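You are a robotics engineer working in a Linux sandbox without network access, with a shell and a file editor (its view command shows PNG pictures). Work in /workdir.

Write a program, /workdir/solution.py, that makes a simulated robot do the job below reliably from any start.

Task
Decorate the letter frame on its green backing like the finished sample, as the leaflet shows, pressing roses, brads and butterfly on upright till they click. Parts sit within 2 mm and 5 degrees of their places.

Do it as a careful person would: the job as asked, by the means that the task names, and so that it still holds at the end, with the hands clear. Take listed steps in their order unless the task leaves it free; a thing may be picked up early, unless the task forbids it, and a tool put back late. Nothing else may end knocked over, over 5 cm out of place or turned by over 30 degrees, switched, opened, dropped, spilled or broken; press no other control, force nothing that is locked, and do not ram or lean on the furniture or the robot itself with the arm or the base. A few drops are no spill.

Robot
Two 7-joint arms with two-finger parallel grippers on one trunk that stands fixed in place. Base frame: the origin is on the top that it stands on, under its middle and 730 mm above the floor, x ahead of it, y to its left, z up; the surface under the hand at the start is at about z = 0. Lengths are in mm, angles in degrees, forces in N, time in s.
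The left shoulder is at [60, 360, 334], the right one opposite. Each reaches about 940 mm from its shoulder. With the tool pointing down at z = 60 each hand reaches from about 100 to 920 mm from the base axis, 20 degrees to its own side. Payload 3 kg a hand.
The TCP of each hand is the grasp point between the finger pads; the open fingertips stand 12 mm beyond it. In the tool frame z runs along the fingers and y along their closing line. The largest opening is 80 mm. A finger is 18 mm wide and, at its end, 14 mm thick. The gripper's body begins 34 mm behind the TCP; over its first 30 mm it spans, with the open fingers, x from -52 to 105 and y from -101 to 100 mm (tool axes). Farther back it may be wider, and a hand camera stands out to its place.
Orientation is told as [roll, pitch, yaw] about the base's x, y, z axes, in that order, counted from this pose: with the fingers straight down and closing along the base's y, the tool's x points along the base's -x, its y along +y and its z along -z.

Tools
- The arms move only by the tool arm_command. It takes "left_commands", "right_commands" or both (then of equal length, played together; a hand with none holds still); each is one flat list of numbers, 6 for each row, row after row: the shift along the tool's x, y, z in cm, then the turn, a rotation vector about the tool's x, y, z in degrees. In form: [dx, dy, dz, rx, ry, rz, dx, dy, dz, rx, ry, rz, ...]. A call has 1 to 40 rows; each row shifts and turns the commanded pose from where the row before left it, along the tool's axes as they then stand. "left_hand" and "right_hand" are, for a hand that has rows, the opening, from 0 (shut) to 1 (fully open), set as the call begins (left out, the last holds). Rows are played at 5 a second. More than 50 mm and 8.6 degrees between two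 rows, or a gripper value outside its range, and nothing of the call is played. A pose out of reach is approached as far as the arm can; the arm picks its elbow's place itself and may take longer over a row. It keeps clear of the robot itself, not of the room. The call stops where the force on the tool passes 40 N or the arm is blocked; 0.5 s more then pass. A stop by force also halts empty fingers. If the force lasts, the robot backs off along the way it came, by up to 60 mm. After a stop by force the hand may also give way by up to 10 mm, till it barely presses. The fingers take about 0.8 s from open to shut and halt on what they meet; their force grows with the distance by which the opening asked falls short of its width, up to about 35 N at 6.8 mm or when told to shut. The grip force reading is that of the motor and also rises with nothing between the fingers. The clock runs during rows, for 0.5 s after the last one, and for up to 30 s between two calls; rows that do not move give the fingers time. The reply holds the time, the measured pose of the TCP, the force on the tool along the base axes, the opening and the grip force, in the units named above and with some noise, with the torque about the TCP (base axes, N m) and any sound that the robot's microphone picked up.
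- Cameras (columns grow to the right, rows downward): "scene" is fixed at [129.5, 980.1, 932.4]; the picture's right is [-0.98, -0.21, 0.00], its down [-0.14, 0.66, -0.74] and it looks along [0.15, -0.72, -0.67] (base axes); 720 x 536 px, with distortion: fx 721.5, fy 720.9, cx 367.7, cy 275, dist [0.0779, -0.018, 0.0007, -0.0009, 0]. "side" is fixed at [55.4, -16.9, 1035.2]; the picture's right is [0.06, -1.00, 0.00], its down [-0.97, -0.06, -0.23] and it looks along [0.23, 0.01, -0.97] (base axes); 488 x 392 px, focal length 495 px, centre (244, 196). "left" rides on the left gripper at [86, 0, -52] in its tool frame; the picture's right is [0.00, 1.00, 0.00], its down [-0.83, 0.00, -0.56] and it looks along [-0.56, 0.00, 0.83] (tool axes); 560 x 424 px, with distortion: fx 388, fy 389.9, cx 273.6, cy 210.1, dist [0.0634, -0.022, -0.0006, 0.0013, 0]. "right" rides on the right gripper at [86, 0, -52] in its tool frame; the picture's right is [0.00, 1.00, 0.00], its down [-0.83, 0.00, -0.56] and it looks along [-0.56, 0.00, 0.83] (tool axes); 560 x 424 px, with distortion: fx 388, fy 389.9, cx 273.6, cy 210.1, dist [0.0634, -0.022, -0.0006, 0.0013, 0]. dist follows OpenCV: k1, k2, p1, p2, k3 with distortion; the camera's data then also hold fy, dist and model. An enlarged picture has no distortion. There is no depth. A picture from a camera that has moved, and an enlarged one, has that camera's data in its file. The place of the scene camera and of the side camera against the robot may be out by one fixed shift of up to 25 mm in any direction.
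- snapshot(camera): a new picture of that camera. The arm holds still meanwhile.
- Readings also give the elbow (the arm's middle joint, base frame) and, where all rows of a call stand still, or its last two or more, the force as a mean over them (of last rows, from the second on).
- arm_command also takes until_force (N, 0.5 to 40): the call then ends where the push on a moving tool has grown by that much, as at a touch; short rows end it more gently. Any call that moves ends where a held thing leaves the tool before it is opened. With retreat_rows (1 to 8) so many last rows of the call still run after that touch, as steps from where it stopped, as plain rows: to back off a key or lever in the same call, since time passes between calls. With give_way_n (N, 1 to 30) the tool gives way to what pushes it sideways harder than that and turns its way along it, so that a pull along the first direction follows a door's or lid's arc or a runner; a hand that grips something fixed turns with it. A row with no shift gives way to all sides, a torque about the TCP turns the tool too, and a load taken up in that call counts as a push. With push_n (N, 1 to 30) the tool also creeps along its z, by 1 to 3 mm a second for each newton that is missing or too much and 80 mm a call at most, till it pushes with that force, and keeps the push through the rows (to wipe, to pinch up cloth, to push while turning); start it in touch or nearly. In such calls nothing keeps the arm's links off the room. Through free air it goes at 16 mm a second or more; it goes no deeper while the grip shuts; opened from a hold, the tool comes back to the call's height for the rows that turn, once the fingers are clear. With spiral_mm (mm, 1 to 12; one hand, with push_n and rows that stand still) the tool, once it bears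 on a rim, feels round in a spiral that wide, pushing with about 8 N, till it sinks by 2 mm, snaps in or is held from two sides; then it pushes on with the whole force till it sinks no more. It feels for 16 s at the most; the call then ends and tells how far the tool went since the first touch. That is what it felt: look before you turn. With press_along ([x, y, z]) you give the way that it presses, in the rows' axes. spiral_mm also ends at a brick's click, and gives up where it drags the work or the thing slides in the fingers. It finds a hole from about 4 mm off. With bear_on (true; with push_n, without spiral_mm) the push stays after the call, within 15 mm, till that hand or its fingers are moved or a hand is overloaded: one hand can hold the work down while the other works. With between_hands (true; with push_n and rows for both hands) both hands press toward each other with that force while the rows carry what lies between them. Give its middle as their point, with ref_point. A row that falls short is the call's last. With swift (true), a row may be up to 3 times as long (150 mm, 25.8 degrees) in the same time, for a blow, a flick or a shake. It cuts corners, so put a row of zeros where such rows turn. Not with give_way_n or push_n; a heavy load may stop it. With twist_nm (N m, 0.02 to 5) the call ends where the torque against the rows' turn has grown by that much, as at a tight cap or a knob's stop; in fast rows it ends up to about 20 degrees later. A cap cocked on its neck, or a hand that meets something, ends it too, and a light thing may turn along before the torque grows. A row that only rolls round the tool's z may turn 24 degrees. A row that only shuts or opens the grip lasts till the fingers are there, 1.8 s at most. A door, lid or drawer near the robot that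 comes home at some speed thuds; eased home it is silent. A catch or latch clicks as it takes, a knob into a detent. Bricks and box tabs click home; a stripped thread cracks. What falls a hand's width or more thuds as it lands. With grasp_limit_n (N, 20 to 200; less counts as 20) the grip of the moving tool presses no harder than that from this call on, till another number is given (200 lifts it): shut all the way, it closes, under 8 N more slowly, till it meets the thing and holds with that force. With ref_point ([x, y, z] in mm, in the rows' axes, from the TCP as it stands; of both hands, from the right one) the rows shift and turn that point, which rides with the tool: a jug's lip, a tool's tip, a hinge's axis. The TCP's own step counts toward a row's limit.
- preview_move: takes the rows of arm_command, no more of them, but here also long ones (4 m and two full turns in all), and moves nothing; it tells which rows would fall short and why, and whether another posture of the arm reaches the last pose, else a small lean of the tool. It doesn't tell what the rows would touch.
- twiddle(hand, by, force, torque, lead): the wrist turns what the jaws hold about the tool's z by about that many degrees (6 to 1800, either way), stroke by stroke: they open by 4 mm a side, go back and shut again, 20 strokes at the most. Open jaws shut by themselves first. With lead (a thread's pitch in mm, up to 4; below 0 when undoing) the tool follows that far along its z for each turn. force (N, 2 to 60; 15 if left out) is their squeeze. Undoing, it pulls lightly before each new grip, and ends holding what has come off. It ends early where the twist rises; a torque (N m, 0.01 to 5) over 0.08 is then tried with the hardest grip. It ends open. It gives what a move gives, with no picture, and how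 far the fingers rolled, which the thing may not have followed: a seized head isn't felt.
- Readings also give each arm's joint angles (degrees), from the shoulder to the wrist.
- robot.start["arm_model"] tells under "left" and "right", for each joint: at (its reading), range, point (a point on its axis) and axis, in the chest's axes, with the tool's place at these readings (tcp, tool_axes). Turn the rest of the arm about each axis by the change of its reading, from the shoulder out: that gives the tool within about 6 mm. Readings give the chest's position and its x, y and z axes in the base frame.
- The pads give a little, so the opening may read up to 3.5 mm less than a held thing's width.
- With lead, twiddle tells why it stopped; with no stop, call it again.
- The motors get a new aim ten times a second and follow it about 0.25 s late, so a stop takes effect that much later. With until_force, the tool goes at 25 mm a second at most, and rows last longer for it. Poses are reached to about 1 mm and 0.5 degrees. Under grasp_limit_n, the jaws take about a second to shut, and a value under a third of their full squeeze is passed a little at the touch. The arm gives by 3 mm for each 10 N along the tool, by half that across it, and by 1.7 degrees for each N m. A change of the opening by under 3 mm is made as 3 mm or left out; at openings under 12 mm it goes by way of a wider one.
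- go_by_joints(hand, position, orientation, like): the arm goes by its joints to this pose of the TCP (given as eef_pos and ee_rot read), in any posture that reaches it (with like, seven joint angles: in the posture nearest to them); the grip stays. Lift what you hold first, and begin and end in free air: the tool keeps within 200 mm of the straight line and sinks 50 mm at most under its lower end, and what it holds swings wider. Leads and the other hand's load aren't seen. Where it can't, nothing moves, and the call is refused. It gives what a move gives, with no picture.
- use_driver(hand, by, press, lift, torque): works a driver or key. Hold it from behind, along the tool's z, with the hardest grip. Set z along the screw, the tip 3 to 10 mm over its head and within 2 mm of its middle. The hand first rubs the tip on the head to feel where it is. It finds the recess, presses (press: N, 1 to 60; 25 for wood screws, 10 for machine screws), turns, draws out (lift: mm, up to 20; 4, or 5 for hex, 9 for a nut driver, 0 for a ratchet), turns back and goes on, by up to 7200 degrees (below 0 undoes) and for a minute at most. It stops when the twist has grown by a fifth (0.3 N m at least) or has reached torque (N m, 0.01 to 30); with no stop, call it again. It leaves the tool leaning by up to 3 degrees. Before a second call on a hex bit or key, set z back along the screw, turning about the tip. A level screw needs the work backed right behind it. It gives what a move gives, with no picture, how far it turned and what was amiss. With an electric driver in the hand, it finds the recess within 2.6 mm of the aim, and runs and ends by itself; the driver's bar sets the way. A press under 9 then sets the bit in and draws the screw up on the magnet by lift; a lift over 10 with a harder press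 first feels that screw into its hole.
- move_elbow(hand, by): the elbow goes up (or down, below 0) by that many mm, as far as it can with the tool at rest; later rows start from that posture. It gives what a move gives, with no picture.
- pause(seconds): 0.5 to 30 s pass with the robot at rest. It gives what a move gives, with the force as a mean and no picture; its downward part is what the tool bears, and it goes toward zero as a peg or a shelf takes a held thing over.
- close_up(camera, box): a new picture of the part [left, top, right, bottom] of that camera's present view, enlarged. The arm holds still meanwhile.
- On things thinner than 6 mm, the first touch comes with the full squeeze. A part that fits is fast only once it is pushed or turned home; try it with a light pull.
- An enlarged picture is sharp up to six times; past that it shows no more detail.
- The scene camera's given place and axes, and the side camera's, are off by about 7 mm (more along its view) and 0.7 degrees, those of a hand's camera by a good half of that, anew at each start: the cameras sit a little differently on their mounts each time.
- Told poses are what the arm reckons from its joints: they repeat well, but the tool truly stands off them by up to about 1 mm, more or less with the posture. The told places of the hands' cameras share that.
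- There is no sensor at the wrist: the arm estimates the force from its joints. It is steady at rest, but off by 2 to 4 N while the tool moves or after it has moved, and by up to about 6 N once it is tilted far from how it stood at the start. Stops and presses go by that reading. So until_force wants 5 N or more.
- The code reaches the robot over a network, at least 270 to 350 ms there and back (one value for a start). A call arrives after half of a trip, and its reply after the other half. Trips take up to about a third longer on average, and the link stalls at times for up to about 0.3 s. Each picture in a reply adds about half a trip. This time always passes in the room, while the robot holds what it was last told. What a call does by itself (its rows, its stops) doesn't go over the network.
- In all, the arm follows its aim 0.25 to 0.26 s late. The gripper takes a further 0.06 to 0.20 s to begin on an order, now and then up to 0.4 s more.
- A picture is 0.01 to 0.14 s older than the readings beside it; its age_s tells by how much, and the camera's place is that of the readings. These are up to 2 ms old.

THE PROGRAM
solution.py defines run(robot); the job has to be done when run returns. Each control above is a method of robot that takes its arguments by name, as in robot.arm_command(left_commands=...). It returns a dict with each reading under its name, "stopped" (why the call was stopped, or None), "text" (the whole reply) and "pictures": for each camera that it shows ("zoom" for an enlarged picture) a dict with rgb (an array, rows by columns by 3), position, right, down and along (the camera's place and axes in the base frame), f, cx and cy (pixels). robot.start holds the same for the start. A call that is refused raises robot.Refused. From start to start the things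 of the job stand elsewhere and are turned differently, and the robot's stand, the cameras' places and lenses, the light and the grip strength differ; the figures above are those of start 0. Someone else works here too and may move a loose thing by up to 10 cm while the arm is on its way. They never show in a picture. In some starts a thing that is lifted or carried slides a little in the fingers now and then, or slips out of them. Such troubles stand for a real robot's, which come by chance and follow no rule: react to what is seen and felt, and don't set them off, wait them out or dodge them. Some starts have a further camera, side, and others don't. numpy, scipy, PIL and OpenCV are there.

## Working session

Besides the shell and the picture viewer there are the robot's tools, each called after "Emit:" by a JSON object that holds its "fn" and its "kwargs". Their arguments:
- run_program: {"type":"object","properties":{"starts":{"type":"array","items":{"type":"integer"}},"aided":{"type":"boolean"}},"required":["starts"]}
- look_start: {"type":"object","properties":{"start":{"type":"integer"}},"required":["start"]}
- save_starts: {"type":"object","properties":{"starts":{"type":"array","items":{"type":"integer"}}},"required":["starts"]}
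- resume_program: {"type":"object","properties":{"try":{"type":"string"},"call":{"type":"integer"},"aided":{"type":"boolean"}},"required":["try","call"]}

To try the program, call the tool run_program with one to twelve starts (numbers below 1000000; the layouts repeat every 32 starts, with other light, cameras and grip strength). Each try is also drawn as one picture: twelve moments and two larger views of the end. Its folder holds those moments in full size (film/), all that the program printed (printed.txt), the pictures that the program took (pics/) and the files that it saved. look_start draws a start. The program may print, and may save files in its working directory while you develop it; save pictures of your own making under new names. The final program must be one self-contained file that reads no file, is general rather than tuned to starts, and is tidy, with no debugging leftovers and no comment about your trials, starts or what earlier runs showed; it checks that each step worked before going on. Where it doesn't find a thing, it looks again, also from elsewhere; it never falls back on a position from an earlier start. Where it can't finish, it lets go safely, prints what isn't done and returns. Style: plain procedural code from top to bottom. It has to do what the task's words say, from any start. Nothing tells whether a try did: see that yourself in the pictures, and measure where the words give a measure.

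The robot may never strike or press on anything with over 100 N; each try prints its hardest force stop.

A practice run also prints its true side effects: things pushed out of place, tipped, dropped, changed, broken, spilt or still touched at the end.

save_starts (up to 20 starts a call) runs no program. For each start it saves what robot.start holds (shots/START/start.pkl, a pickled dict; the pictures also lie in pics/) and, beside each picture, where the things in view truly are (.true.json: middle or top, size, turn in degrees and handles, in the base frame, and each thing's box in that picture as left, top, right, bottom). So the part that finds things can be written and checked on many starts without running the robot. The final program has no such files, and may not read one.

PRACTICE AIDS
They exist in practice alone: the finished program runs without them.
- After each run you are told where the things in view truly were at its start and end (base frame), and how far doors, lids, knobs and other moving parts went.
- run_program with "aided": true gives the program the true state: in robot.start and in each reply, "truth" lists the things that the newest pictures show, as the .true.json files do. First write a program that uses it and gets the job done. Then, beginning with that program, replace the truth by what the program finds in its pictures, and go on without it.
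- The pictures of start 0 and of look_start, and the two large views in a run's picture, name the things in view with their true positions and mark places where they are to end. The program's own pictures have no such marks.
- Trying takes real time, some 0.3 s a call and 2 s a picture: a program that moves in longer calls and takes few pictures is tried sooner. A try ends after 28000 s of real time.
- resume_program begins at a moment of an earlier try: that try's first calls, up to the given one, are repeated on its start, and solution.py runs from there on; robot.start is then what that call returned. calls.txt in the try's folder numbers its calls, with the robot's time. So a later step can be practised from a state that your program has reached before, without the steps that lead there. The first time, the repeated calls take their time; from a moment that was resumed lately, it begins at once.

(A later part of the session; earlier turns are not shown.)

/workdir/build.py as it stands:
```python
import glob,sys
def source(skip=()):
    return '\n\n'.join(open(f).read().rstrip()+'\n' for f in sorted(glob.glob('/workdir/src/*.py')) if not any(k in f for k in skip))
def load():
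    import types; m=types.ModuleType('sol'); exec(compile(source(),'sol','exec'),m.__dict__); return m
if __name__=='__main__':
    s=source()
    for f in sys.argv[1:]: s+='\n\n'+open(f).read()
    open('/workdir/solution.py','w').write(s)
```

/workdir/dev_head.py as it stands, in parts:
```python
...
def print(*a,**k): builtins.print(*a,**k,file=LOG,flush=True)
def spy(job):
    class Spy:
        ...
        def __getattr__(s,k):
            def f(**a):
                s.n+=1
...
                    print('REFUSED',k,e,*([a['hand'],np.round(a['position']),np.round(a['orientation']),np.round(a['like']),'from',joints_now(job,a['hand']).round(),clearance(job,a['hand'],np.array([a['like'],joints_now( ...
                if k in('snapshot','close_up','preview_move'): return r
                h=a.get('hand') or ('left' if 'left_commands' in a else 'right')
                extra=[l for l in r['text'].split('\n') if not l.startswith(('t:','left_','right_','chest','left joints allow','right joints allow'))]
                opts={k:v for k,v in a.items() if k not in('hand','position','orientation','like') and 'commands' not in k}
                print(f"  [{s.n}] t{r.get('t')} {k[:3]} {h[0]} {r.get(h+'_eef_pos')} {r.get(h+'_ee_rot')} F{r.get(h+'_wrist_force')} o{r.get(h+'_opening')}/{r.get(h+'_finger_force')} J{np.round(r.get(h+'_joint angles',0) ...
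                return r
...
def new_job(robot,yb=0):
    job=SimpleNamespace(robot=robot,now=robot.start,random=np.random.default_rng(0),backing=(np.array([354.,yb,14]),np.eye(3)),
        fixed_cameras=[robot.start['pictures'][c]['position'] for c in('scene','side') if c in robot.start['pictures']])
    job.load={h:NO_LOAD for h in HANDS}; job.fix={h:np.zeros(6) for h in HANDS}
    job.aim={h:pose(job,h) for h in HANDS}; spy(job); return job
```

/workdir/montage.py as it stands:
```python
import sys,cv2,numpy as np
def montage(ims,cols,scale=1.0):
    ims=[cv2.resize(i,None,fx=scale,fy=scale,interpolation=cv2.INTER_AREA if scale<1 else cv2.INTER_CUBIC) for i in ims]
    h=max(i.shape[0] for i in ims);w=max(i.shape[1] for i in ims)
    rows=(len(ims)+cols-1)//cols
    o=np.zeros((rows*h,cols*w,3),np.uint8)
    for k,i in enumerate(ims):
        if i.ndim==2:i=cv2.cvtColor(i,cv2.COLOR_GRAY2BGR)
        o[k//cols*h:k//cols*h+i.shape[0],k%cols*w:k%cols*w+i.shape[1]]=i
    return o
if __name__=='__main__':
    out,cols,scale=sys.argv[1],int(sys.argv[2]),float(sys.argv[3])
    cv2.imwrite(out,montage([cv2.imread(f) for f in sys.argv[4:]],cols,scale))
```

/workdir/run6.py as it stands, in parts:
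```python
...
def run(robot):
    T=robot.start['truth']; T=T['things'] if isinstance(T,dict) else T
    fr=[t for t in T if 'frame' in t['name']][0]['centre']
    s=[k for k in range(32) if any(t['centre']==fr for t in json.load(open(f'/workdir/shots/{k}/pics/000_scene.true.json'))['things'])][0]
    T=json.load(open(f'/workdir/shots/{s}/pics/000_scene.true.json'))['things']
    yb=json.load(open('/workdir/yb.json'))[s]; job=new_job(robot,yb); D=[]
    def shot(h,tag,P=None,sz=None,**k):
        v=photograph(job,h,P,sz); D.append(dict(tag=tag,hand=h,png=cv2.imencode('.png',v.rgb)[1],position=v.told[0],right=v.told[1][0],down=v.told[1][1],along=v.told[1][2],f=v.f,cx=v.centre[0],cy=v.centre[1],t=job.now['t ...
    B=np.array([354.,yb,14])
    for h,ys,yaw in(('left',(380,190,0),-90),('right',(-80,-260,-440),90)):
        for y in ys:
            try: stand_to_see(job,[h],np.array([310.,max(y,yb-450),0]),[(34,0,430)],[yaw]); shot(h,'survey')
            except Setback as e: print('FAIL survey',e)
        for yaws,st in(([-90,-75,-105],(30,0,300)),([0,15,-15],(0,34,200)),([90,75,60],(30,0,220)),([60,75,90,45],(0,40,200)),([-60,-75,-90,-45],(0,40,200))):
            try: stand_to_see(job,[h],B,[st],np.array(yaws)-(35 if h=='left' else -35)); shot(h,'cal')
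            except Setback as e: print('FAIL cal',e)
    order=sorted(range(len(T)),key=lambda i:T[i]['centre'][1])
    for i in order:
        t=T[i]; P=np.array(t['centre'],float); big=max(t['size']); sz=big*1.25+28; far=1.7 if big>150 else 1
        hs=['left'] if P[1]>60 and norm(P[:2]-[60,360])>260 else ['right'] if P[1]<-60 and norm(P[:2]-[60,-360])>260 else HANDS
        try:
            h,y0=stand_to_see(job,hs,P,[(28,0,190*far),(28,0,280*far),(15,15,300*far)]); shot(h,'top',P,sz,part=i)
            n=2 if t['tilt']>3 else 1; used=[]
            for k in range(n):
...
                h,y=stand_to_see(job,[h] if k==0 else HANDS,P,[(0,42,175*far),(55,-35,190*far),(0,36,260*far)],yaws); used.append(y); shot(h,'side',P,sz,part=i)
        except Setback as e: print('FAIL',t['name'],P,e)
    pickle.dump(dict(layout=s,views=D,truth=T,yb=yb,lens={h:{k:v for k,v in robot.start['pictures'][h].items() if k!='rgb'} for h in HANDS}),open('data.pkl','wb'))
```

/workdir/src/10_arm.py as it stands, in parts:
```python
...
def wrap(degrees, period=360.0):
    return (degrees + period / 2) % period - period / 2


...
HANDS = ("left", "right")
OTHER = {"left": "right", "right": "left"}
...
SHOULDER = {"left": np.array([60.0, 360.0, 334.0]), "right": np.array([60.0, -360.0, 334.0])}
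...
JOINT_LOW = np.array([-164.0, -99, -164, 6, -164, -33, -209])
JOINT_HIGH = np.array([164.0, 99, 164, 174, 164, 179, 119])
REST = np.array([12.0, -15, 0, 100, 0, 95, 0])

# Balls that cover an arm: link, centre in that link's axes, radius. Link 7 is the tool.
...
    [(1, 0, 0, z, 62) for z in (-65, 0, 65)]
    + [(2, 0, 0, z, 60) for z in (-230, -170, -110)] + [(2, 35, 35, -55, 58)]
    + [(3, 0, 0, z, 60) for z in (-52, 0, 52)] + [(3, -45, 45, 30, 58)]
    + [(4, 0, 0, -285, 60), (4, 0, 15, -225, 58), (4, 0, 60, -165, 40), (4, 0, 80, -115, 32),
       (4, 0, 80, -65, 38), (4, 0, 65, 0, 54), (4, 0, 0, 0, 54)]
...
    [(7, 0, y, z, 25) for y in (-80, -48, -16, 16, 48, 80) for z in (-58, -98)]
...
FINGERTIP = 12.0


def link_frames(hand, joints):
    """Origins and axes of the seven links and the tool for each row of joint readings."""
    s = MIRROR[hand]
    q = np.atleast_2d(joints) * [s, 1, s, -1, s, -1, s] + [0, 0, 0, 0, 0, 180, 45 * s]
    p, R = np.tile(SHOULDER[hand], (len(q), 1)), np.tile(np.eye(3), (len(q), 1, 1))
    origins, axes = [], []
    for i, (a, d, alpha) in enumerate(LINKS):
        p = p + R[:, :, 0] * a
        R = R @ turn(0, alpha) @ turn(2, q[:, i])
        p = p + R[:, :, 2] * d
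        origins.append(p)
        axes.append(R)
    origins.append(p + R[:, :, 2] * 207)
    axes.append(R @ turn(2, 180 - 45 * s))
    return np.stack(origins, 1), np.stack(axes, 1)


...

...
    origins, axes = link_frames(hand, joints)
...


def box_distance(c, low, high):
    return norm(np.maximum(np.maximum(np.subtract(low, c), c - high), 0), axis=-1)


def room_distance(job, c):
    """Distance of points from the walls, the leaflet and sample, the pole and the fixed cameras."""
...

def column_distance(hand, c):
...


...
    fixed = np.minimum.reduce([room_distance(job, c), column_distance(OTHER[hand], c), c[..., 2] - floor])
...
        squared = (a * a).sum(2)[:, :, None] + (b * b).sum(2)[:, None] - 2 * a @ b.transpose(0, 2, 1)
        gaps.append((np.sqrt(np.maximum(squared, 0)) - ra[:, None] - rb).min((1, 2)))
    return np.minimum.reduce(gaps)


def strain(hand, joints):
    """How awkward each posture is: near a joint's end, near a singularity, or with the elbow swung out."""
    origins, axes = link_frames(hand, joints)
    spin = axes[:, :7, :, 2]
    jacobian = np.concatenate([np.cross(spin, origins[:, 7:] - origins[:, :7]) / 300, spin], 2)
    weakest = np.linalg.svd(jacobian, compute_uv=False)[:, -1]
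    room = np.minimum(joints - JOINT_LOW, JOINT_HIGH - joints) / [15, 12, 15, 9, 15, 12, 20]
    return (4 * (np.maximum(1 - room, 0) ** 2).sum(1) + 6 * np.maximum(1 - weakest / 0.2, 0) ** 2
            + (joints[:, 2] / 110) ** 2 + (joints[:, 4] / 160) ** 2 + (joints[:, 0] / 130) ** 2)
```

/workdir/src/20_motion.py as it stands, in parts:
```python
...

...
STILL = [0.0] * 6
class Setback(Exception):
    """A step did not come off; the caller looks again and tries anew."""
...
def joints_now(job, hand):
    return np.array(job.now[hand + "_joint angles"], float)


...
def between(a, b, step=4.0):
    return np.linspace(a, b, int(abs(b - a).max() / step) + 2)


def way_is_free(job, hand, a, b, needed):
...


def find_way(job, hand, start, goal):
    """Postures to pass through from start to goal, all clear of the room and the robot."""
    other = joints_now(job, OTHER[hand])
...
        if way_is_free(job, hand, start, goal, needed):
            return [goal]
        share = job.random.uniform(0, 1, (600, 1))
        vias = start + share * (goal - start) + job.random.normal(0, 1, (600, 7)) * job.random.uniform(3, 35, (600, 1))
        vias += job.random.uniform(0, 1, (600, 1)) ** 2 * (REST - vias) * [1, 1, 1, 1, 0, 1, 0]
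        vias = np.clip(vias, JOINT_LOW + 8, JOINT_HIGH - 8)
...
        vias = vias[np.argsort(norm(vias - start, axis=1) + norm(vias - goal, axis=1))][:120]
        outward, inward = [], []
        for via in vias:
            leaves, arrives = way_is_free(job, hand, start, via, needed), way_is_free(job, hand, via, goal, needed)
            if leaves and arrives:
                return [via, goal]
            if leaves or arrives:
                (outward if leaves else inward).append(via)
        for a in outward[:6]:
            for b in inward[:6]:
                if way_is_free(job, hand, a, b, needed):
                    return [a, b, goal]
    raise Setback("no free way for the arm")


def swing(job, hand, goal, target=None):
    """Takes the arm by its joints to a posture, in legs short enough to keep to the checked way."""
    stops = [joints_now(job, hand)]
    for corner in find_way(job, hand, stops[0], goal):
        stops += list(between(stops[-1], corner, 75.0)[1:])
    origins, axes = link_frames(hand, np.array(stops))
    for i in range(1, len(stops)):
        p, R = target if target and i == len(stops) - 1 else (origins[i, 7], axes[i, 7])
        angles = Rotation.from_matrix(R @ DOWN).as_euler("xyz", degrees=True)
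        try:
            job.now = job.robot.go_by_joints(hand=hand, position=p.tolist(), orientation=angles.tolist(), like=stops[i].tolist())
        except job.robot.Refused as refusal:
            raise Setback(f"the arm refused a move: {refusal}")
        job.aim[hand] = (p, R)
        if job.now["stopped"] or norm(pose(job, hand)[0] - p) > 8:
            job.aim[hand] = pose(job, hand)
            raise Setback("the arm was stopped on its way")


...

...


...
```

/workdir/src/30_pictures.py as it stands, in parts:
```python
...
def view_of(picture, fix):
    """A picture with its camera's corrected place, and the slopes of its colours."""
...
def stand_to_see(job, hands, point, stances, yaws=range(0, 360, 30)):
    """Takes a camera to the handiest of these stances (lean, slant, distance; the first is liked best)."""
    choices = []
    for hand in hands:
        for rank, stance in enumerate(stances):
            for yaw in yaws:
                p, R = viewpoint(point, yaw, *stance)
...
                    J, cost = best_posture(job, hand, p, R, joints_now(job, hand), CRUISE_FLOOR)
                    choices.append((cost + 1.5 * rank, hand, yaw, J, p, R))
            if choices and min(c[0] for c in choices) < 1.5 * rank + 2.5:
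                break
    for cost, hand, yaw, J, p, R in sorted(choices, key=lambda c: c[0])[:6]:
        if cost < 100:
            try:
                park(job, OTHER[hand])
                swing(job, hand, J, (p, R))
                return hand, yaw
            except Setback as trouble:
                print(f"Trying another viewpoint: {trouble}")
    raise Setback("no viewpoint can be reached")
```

```bash
cd /workdir
python3 - <<'E'
s=open('/workdir/src/10_arm.py').read()
a=s.index('def column_distance'); b=s.index('def strain')
s=s[:a]+'''def column_distance(hand, c):
    """Distance of points from the space round an arm's foot and column that the controller keeps free."""
    r = np.hypot(c[..., 0] - 60, c[..., 1] - 0.99 * SHOULDER[hand][1])
    foot, column = np.stack([r - 104, c[..., 2] - 146]), np.stack([r - 72, c[..., 2] - 300])
    return np.minimum(*(np.minimum(d.max(0), 0) + norm(np.maximum(d, 0), axis=0) for d in (foot, column)))


def clearance(job, hand, joints, floor=0.0, other=REST, with_tool=True):
    """Free space round an arm and its load in each posture: to the room, the other arm, itself and a level floor."""
    balls = np.r_[ARM_BALLS, TOOL_BALLS, job.load[hand]] if with_tool else ARM_BALLS
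    link, radius = balls[:, 0], balls[:, 4]
    c = ball_centres(hand, joints, balls)
    fixed = np.minimum.reduce([room_distance(job, c), column_distance(OTHER[hand], c), c[..., 2] - floor])
    fixed[:, link >= 4] = np.minimum(fixed[:, link >= 4], column_distance(hand, c[:, link >= 4]))
    gaps = [(fixed - radius).min(1)]
    far = np.r_[ARM_BALLS, TOOL_BALLS]
    wrist, inner = (link >= 6) | (link == 4) & (balls[:, 3] > -100), link <= 2
    for a, ra, b, rb in [(c[:, wrist], radius[wrist], c[:, inner], radius[inner]),
                         (c, radius + 15, ball_centres(OTHER[hand], other, far), far[:, 4])]:
        squared = (a * a).sum(2)[:, :, None] + (b * b).sum(2)[:, None] - 2 * a @ b.transpose(0, 2, 1)
        gaps.append((np.sqrt(np.maximum(squared, 0)) - ra[:, None] - rb).min((1, 2)))
    return np.minimum.reduce(gaps)


'''+s[b:]
a=s.index('# Balls that'); b=s.index('def link_frames')
s=s[:a]+'''# Balls that cover an arm: link, centre in that link's axes, radius. Link 7 is the tool.
ARM_BALLS = np.array(
    [(1, 0, 0, z, 62) for z in (-65, 0, 65)]
    + [(2, 0, 0, z, 60) for z in (-230, -170, -110)] + [(2, 35, 35, -55, 58)]
    + [(3, 0, 0, z, 60) for z in (-52, 0, 52)] + [(3, -45, 45, 30, 58)]
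    + [(4, 0, 0, -285, 60), (4, 0, 15, -225, 58), (4, 0, 60, -165, 40), (4, 0, 80, -115, 32),
       (4, 0, 80, -65, 38), (4, 0, 65, 0, 54), (4, 0, 0, 0, 54)]
    + [(6, 0, 0, z, 47) for z in (-35, 5, 45, 70)] + [(6, 38, 38, 80, 26), (6, 50, 50, 80, 22)], float)
TOOL_BALLS = np.array(
    [(7, 0, y, z, 25) for y in (-80, -48, -16, 16, 48, 80) for z in (-58, -98)]
    + [(7, -36, 0, -58, 21), (7, 55, 0, -74, 12), (7, 87, 0, -54, 20)]
    + [(7, 0, y, 0, 15) for y in (-46, 0, 46)], float)
NO_LOAD = np.zeros((0, 5))
FINGERTIP = 12.0


'''+s[b:]
a=s.index('def ball_centres'); b=s.index('def box_distance')
s=s[:a]+'''def ball_centres(hand, joints, balls):
    origins, axes = link_frames(hand, joints)
    link = balls[:, 0].astype(int)
    return origins[:, link] + np.einsum("nkij,kj->nki", axes[:, link], balls[:, 1:4])


'''+s[b:]
open('/workdir/src/10_arm.py','w').write(s)
s=open('/workdir/src/20_motion.py').read()
a=s.index('def way_is_free'); b=s.index('def swing')
s=s[:a]+'''def way_is_free(job, hand, a, b, needed):
    return clearance(job, hand, between(a, b), CRUISE_FLOOR - needed, joints_now(job, OTHER[hand])).min() >= needed


def find_way(job, hand, start, goal):
    """Postures to pass through from start to goal, all clear of the room and the robot."""
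    other = joints_now(job, OTHER[hand])
    most = clearance(job, hand, np.array([start, goal]), 0, other).min()
    for needed in (min(20, most - 2), min(8, most - 5)):
        if way_is_free(job, hand, start, goal, needed):
            return [goal]
        share = job.random.uniform(0, 1, (600, 1))
        vias = start + share * (goal - start) + job.random.normal(0, 1, (600, 7)) * job.random.uniform(3, 35, (600, 1))
        vias += job.random.uniform(0, 1, (600, 1)) ** 2 * (REST - vias) * [1, 1, 1, 1, 0, 1, 0]
        vias = np.clip(vias, JOINT_LOW + 8, JOINT_HIGH - 8)
        vias = vias[clearance(job, hand, vias, CRUISE_FLOOR, other) > 25]
        vias = vias[np.argsort(norm(vias - start, axis=1) + norm(vias - goal, axis=1))][:120]
        outward, inward = [], []
        for via in vias:
            leaves, arrives = way_is_free(job, hand, start, via, needed), way_is_free(job, hand, via, goal, needed)
            if leaves and arrives:
                return [via, goal]
            if leaves or arrives:
                (outward if leaves else inward).append(via)
        for a in outward[:6]:
            for b in inward[:6]:
                if way_is_free(job, hand, a, b, needed):
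                    return [a, b, goal]
    raise Setback("no free way for the arm")


'''+s[b:]
s=s.replace("CRUISE_FLOOR = 62.0","CRUISE_FLOOR = 44.0")
s=s.replace('''def posture_cost(job, hand, joints, floor=0.0):
    free = clearance(job, hand, joints, floor)
    return strain(hand, joints) + 6 * np.maximum(1 - free / 30, 0) ** 2 + 100 * (free < 3)''','''def posture_cost(job, hand, joints, floor=0.0, with_tool=True):
    free = clearance(job, hand, joints, floor, with_tool=with_tool)
    return strain(hand, joints) + 6 * np.maximum(1 - free / 25, 0) ** 2 + 100 * (free < 3)''')
open('/workdir/src/20_motion.py','w').write(s)
s=open('/workdir/src/30_pictures.py').read()
s=s.replace("CRUISE_FLOOR - 20)","CRUISE_FLOOR)").replace("if room_distance(job, p) > 40:","if min(room_distance(job, p), column_distance(hand, p)) > 15:")
open('/workdir/src/30_pictures.py','w').write(s)
s=open('/workdir/dev_head.py').read()
s=s.replace("job.fix=","job.load={h:NO_LOAD for h in HANDS}; job.fix=")
s=s.replace("s.n+=1; r=getattr(s.r,k)(**a)","""s.n+=1
                try: r=getattr(s.r,k)(**a)
                except s.Refused as e:
                    print('REFUSED',k,e,*([a['hand'],np.round(a['position']),np.round(a['orientation']),np.round(a['like']),'from',joints_now(job,a['hand']).round(),clearance(job,a['hand'],np.array([a['like'],joints_now(job,a['hand'])])).round()] if 'like' in a else [])); raise""")
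open('/workdir/dev_head.py','w').write(s)
s=open('/workdir/run6.py').read()
s=s.replace("[(0,42,175*far),(0,36,260*far),(0,30,350*far)]","[(0,42,175*far),(55,-35,190*far),(0,36,260*far)]").replace("n=3 if t['tilt']>3 else 1","n=2 if t['tilt']>3 else 1")
s=s.replace("""                yaws=[y0+d for d in((0,-30,30) if k==0 else range(0,360,30)) if all(abs(wrap(y0+d-u))>55 for u in used)]
""","""                yaws=[y0+d for d in((0,-30,30) if k==0 else range(0,360,30)) if all(abs(wrap(y0+d-u,180))>55 for u in used)]
""")
open('/workdir/run6.py','w').write(s)
E
python3 build.py dev_head.py run6.py; python3 -c "import ast;ast.parse(open('/workdir/solution.py').read())"
```

```text
(no output)
```

Emit:
{"fn": "run_program", "kwargs": {"starts": [39,56,60,52], "aided": true}}

```text
start 39: the program ran to its end; ended at 213 s after 131 calls; force stops 0; side effects: none; picture: runs/012_start39/film.png
truly, at the start (base frame, mm): crackled frame middle [365.0, 452.0, 17.0], turned -33.0 degrees; dotted letter middle [418.0, -70.0, 13.0], turned -98.0 degrees; curled swirl middle [436.0, -149.0, 11.0], turned -78.0 degrees; long swirl middle [395.0, -244.0, 11.0], turned 165.0 degrees; leaf collar middle [293.0, -80.0, 10.0], turned -25.0 degrees; leaf collar middle [312.0, -200.0, 10.0], turned 47.0 degrees; cream frame rose middle [213.0, -169.0, 16.0], turned 106.0 degrees; pink frame rose middle [159.0, -273.0, 10.0], turned 112.0 degrees; teal frame rose middle [179.0, 82.0, 15.0], turned 69.0 degrees; teal frame rose middle [183.0, 23.0, 15.0], turned -46.0 degrees; teal frame rose middle [156.0, -98.0, 10.0], turned -26.0 degrees; bronze butterfly middle [180.0, 448.0, 13.0], turned -179.0 degrees; brass letter brad middle [185.0, -23.0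, 12.0], turned -32.0 degrees; steel letter brad middle [204.0, 293.0, 12.0], turned -53.0 degrees; steel letter brad middle [214.0, 189.0, 12.0], turned 52.0 degrees; pearl brad middle [512.0, 76.0, 8.0], turned -160.0 degrees
truly, at the end (base frame, mm): crackled frame middle [365.0, 452.0, 17.0], turned -33.0 degrees; dotted letter middle [418.0, -70.0, 13.0], turned -98.0 degrees; curled swirl middle [436.0, -149.0, 11.0], turned -78.0 degrees; long swirl middle [395.0, -244.0, 11.0], turned 165.0 degrees; leaf collar middle [293.0, -80.0, 10.0], turned -25.0 degrees; leaf collar middle [312.0, -200.0, 10.0], turned 47.0 degrees; cream frame rose middle [213.0, -169.0, 16.0], turned 106.0 degrees; pink frame rose middle [159.0, -273.0, 10.0], turned 112.0 degrees; teal frame rose middle [179.0, 82.0, 15.0], turned 69.0 degrees; teal frame rose middle [183.0, 23.0, 15.0], turned -46.0 degrees; teal frame rose middle [156.0, -98.0, 10.0], turned -26.0 degrees; bronze butterfly middle [180.0, 448.0, 13.0], turned -179.0 degrees; brass letter brad middle [185.0, -23.0, 12.0], turned -32.0 degrees; steel letter brad middle [204.0, 293.0, 12.0], turned -53.0 degrees; steel letter brad middle [214.0, 189.0, 12.0], turned 52.0 degrees; pearl brad middle [512.0, 76.0, 8.0], turned -160.0 degrees

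start 56: the program ran to its end; ended at 204 s after 127 calls; force stops 0; side effects: none; picture: runs/012_start56/film.png
truly, at the start (base frame, mm): crackled frame middle [347.0, 368.0, 16.0], turned 19.0 degrees; dotted letter middle [460.0, -174.0, 13.0], turned -5.0 degrees; curled swirl middle [438.0, -272.0, 11.0], turned 82.0 degrees; long swirl middle [431.0, -361.0, 9.0], turned 65.0 degrees; leaf collar middle [197.0, -345.0, 10.0], turned 153.0 degrees; leaf collar middle [310.0, -206.0, 10.0], turned -3.0 degrees; cream frame rose middle [345.0, -325.0, 16.0], turned -90.0 degrees; pink frame rose middle [295.0, -138.0, 16.0], turned 41.0 degrees; teal frame rose middle [217.0, -219.0, 15.0], turned -6.0 degrees; teal frame rose middle [171.0, -132.0, 15.0], turned 49.0 degrees; teal frame rose middle [287.0, -327.0, 15.0], turned 173.0 degrees; bronze butterfly middle [176.0, 293.0, 13.0], turned 24.0 degrees; brass letter brad middle [229.0, 213.0, 12.0], turned 81.0 degrees; steel letter brad middle [475.0, 144.0, 12.0], turned 5.0 degrees; steel letter brad middle [140.0, -9.0, 6.0], turned -52.0 degrees; pearl brad middle [486.0, 63.0, 14.0], turned 76.0 degrees
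truly, at the end (base frame, mm): crackled frame middle [347.0, 368.0, 16.0], turned 19.0 degrees; dotted letter middle [460.0, -174.0, 13.0], turned -5.0 degrees; curled swirl middle [438.0, -272.0, 11.0], turned 82.0 degrees; long swirl middle [431.0, -361.0, 9.0], turned 65.0 degrees; leaf collar middle [197.0, -345.0, 10.0], turned 153.0 degrees; leaf collar middle [310.0, -206.0, 10.0], turned -3.0 degrees; cream frame rose middle [345.0, -325.0, 16.0], turned -90.0 degrees; pink frame rose middle [295.0, -138.0, 16.0], turned 41.0 degrees; teal frame rose middle [217.0, -219.0, 15.0], turned -6.0 degrees; teal frame rose middle [171.0, -132.0, 15.0], turned 49.0 degrees; teal frame rose middle [287.0, -327.0, 15.0], turned 173.0 degrees; bronze butterfly middle [176.0, 293.0, 13.0], turned 24.0 degrees; brass letter brad middle [229.0, 213.0, 12.0], turned 81.0 degrees; steel letter brad middle [475.0, 144.0, 12.0], turned 5.0 degrees; steel letter brad middle [140.0, -9.0, 6.0], turned -52.0 degrees; pearl brad middle [486.0, 63.0, 14.0], turned 76.0 degrees

start 60: the program ran to its end; ended at 234 s after 143 calls; force stops 0; side effects: none; picture: runs/012_start60/film.png
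truly, at the start (base frame, mm): crackled frame middle [360.0, 344.0, 17.0], turned 171.0 degrees; dotted letter middle [418.0, -170.0, 13.0], turned -98.0 degrees; curled swirl middle [457.0, -383.0, 5.0], turned -88.0 degrees; long swirl middle [338.0, -278.0, 11.0], turned 20.0 degrees; leaf collar middle [221.0, -309.0, 10.0], turned 36.0 degrees; leaf collar middle [285.0, -152.0, 10.0], turned 21.0 degrees; cream frame rose middle [156.0, -213.0, 12.0], turned -162.0 degrees; pink frame rose middle [312.0, -355.0, 16.0], turned 34.0 degrees; teal frame rose middle [361.0, -348.0, 15.0], turned 173.0 degrees; teal frame rose middle [199.0, -126.0, 15.0], turned -76.0 degrees; teal frame rose middle [195.0, -81.0, 15.0], turned -68.0 degrees; bronze butterfly middle [200.0, 336.0, 13.0], turned 175.0 degrees; brass letter brad middle [156.0, -25.0, 9.0], turned -85.0 degrees; steel letter brad middle [176.0, 83.0, 12.0], turned -128.0 degrees; steel letter brad middle [203.0, 251.0, 12.0], turned -35.0 degrees; pearl brad middle [161.0, 159.0, 8.0], turned -131.0 degrees
truly, at the end (base frame, mm): crackled frame middle [360.0, 344.0, 17.0], turned 171.0 degrees; dotted letter middle [418.0, -170.0, 13.0], turned -98.0 degrees; curled swirl middle [457.0, -383.0, 5.0], turned -88.0 degrees; long swirl middle [338.0, -278.0, 11.0], turned 20.0 degrees; leaf collar middle [221.0, -309.0, 10.0], turned 36.0 degrees; leaf collar middle [285.0, -152.0, 10.0], turned 21.0 degrees; cream frame rose middle [156.0, -213.0, 12.0], turned -162.0 degrees; pink frame rose middle [312.0, -355.0, 16.0], turned 34.0 degrees; teal frame rose middle [361.0, -348.0, 15.0], turned 173.0 degrees; teal frame rose middle [199.0, -126.0, 15.0], turned -76.0 degrees; teal frame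 rose middle [195.0, -81.0, 15.0], turned -68.0 degrees; bronze butterfly middle [200.0, 336.0, 13.0], turned 175.0 degrees; brass letter brad middle [156.0, -25.0, 9.0], turned -85.0 degrees; steel letter brad middle [176.0, 83.0, 12.0], turned -128.0 degrees; steel letter brad middle [203.0, 251.0, 12.0], turned -35.0 degrees; pearl brad middle [161.0, 159.0, 8.0], turned -131.0 degrees

start 52: the program ran to its end; ended at 206 s after 131 calls; force stops 0; side effects: none; picture: runs/012_start52/film.png
truly, at the start (base frame, mm): crackled frame middle [346.0, 372.0, 17.0], turned -2.0 degrees; dotted letter middle [418.0, -70.0, 13.0], turned -98.0 degrees; curled swirl middle [389.0, -159.0, 11.0], turned 93.0 degrees; long swirl middle [456.0, -262.0, 9.0], turned 62.0 degrees; leaf collar middle [310.0, -72.0, 10.0], turned -90.0 degrees; leaf collar middle [295.0, -137.0, 10.0], turned -92.0 degrees; cream frame rose middle [221.0, -280.0, 12.0], turned -5.0 degrees; pink frame rose middle [217.0, -213.0, 16.0], turned -1.0 degrees; teal frame rose middle [462.0, -162.0, 15.0], turned 98.0 degrees; teal frame rose middle [162.0, -85.0, 10.0], turned 149.0 degrees; teal frame rose middle [189.0, -165.0, 15.0], turned 16.0 degrees; bronze butterfly middle [212.0, 428.0, 13.0], turned 110.0 degrees; brass letter brad middle [182.0, 183.0, 12.0], turned 166.0 degrees; steel letter brad middle [463.0, 303.0, 12.0], turned 34.0 degrees; steel letter brad middle [159.0, 432.0, 6.0], turned -3.0 degrees; pearl brad middle [430.0, 214.0, 14.0], turned 143.0 degrees
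truly, at the end (base frame, mm): crackled frame middle [346.0, 372.0, 17.0], turned -2.0 degrees; dotted letter middle [418.0, -70.0, 13.0], turned -98.0 degrees; curled swirl middle [389.0, -159.0, 11.0], turned 93.0 degrees; long swirl middle [456.0, -262.0, 9.0], turned 62.0 degrees; leaf collar middle [310.0, -72.0, 10.0], turned -90.0 degrees; leaf collar middle [295.0, -137.0, 10.0], turned -92.0 degrees; cream frame rose middle [221.0, -280.0, 12.0], turned -5.0 degrees; pink frame rose middle [217.0, -213.0, 16.0], turned -1.0 degrees; teal frame rose middle [462.0, -162.0, 15.0], turned 98.0 degrees; teal frame rose middle [162.0, -85.0, 10.0], turned 149.0 degrees; teal frame rose middle [189.0, -165.0, 15.0], turned 16.0 degrees; bronze butterfly middle [212.0, 428.0, 13.0], turned 110.0 degrees; brass letter brad middle [182.0, 183.0, 12.0], turned 166.0 degrees; steel letter brad middle [463.0, 303.0, 12.0], turned 34.0 degrees; steel letter brad middle [159.0, 432.0, 6.0], turned -3.0 degrees; pearl brad middle [430.0, 214.0, 14.0], turned 143.0 degrees
```

```bash
cd /workdir; for d in $(ls -td runs/* | head -4); do echo $d; grep -v '^  \[' $d/log.txt | grep -v Trying| cut -c1-260|head -8; done
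```

```text
runs/012_start60
REFUSED go_by_joints it found no way there; nothing moved left [192. 110.  90.] [   0.    0. -120.] [-51.  35.  91. 170. -75.  36.  -9.] from [-16.  16.  59. 147. -61.  50.  -4.] [58. 77.]
REFUSED go_by_joints it found no way there; nothing moved left [176. 114.  90.] [  0.   0. -90.] [-52.  56.  87. 171. -86.  56.  27.] from [-45.  39.  86. 157. -80.  51.  26.] [53. 79.]
REFUSED go_by_joints it found no way there; nothing moved left [160. 110.  90.] [  0.   0. -60.] [-49.  35.  93. 172. -76.  37.  57.] from [-45.  39.  86. 157. -80.  51.  26.] [26. 79.]
runs/012_start39
REFUSED go_by_joints it found no way there; nothing moved left [152.  98.  93.] [  0.   0. -30.] [-45.  60.  87. 170. -87.  60.  93.] from [ -9.  21.  67. 124. -50.  84.  74.] [ 24. 158.]
runs/012_start52
REFUSED go_by_joints it found no way there; nothing moved left [204. 458. 110.] [-0. 28. 30.] [ 28. -69. -88. 171. -65.  89.  45.] from [ 17. -41. -42. 136. -31.  91.  21.] [33. 95.]
FAIL steel letter brad [159. 432.   6.] no viewpoint can be reached
runs/012_start56
REFUSED go_by_joints it found no way there; nothing moved left [229. 244.  90.] [  0.   0. -90.] [ -71.  -20.   88.  168. -121.  -24.   51.] from [-21. -12.  54. 164. -64.  14.  22.] [14. 75.]
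```

```bash
cd /workdir
cat > data.py <<'E'
import build,pickle,cv2,glob,numpy as np
from montage import montage
S=build.load(); globals().update({k:v for k,v in S.__dict__.items() if not k.startswith('__')})
np.set_printoptions(suppress=True,linewidth=170,precision=2)
SETS={int(f.split('start')[1].split('/')[0]):f for f in sorted(glob.glob('/workdir/runs/*/data.pkl'))}
def raw(s): return pickle.load(open(SETS[s],'rb'))
def mk(d,fix=None):
    v=view_of(dict(d,rgb=cv2.imdecode(d['png'],1)),np.zeros(6) if fix is None else fix[d['hand']]); v.hand=d['hand']; v.tag=d['tag']; v.part=d.get('part'); return v
E
python3 -c "
from data import *
ims=[]
for s in (34,39,56,60,52):
    D=raw(s); ims+=[cv2.imdecode(d['png'],1)[...,::-1] for d in D['views'] if d['tag']=='survey']
cv2.imwrite('v/a.png',montage(ims,6,.52))
"
```

```text
(no output)
```

View /workdir/v/a.png

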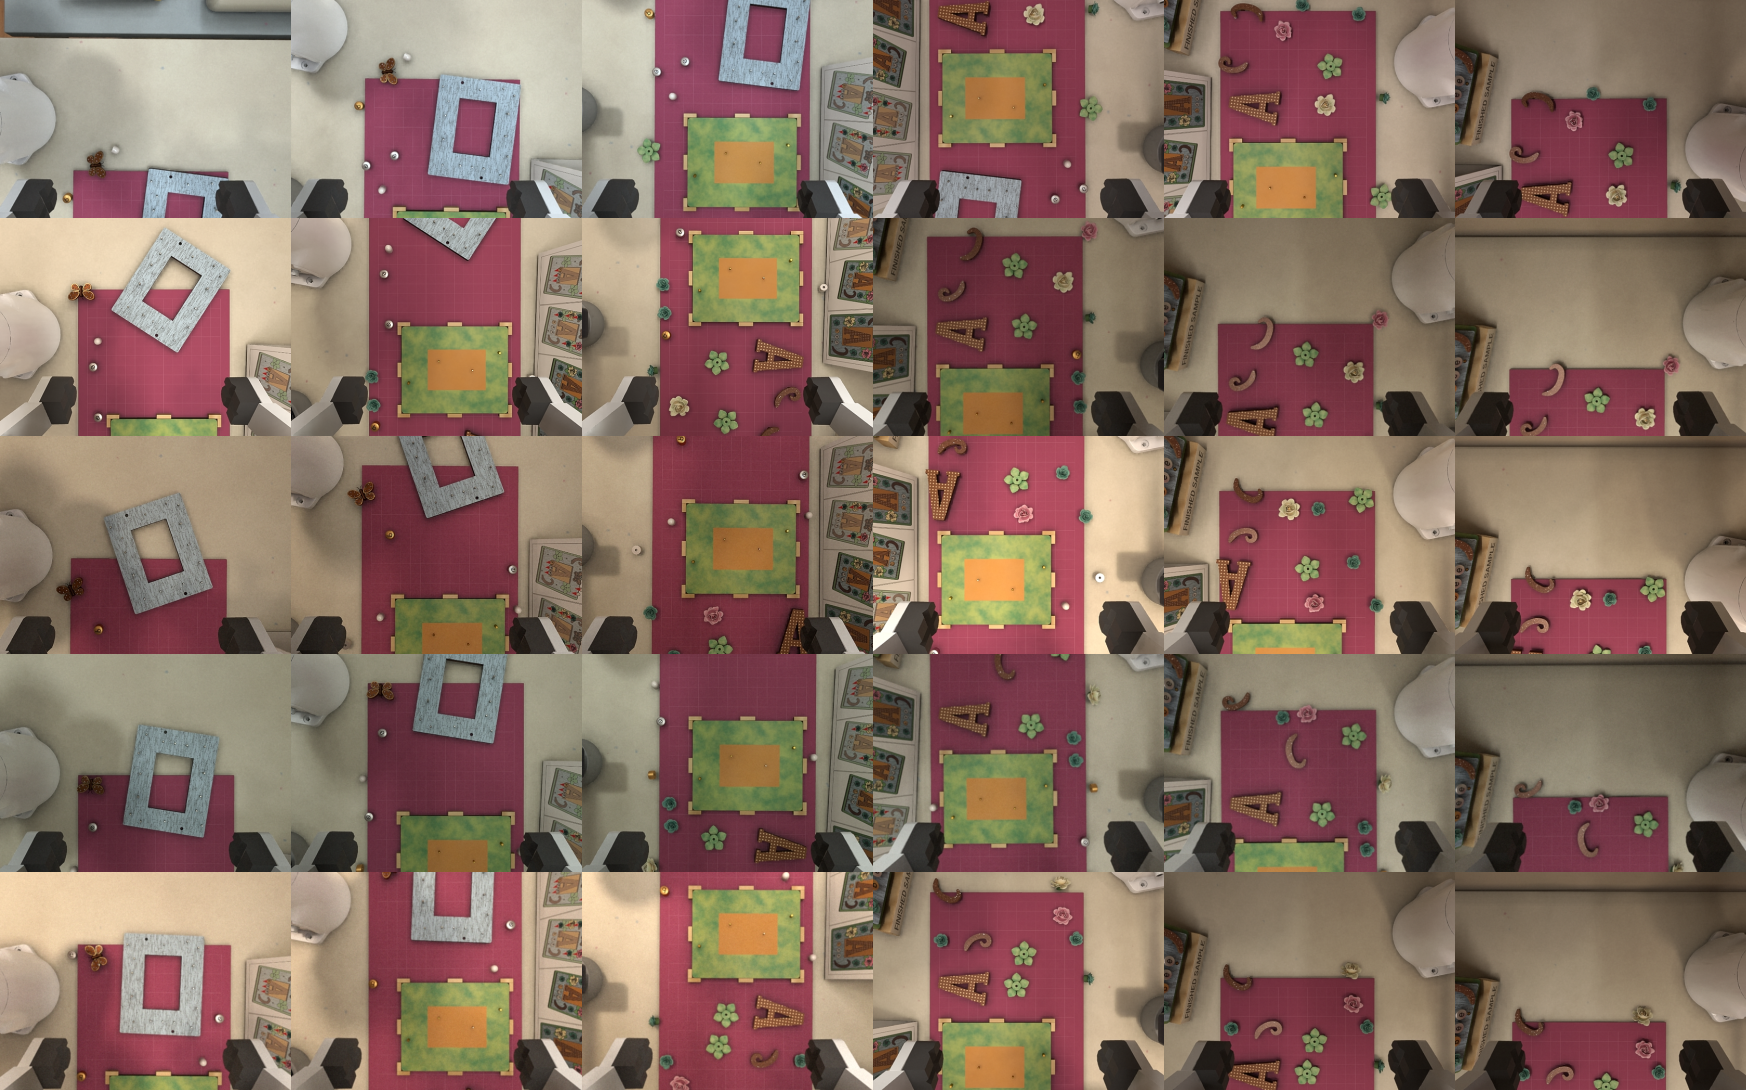

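```bash
cd /workdir && python3 -c "
from data import *
D=raw(34); ims=[cv2.imdecode(D['views'][0]['png'],1)[...,::-1]]+[cv2.imread(f'shots/{s}/pics/000_scene.png') for s in (2,12,14)]+[cv2.imread(f) for f in glob.glob('shots/1[24]/pics/000_side.png')+glob.glob('shots/8/pics/000_side.png')][:2]
cv2.imwrite('v/a.png',montage(ims,3,.7))
ims=[]
for s in (34,45,39,56,60,52):
    D=raw(s)
    for i,t in enumerate(D['truth']):
        vs=[cv2.resize(cv2.imdecode(d['png'],1)[:,70:490,::-1],(150,150),interpolation=cv2.INTER_AREA) for d in D['views'] if d.get('part')==i]
        if t['tilt']>3 and len(vs)>=2:
            cv2.putText(vs[0],f\"{s} {t['name'][:5]} {t['tilt']}\",(2,12),0,.42,(255,255,255),1); ims+=(vs+[vs[0]*0]*3)[:3]
cv2.imwrite('v/b.png',montage(ims,9))
"
```

```text
(no output)
```

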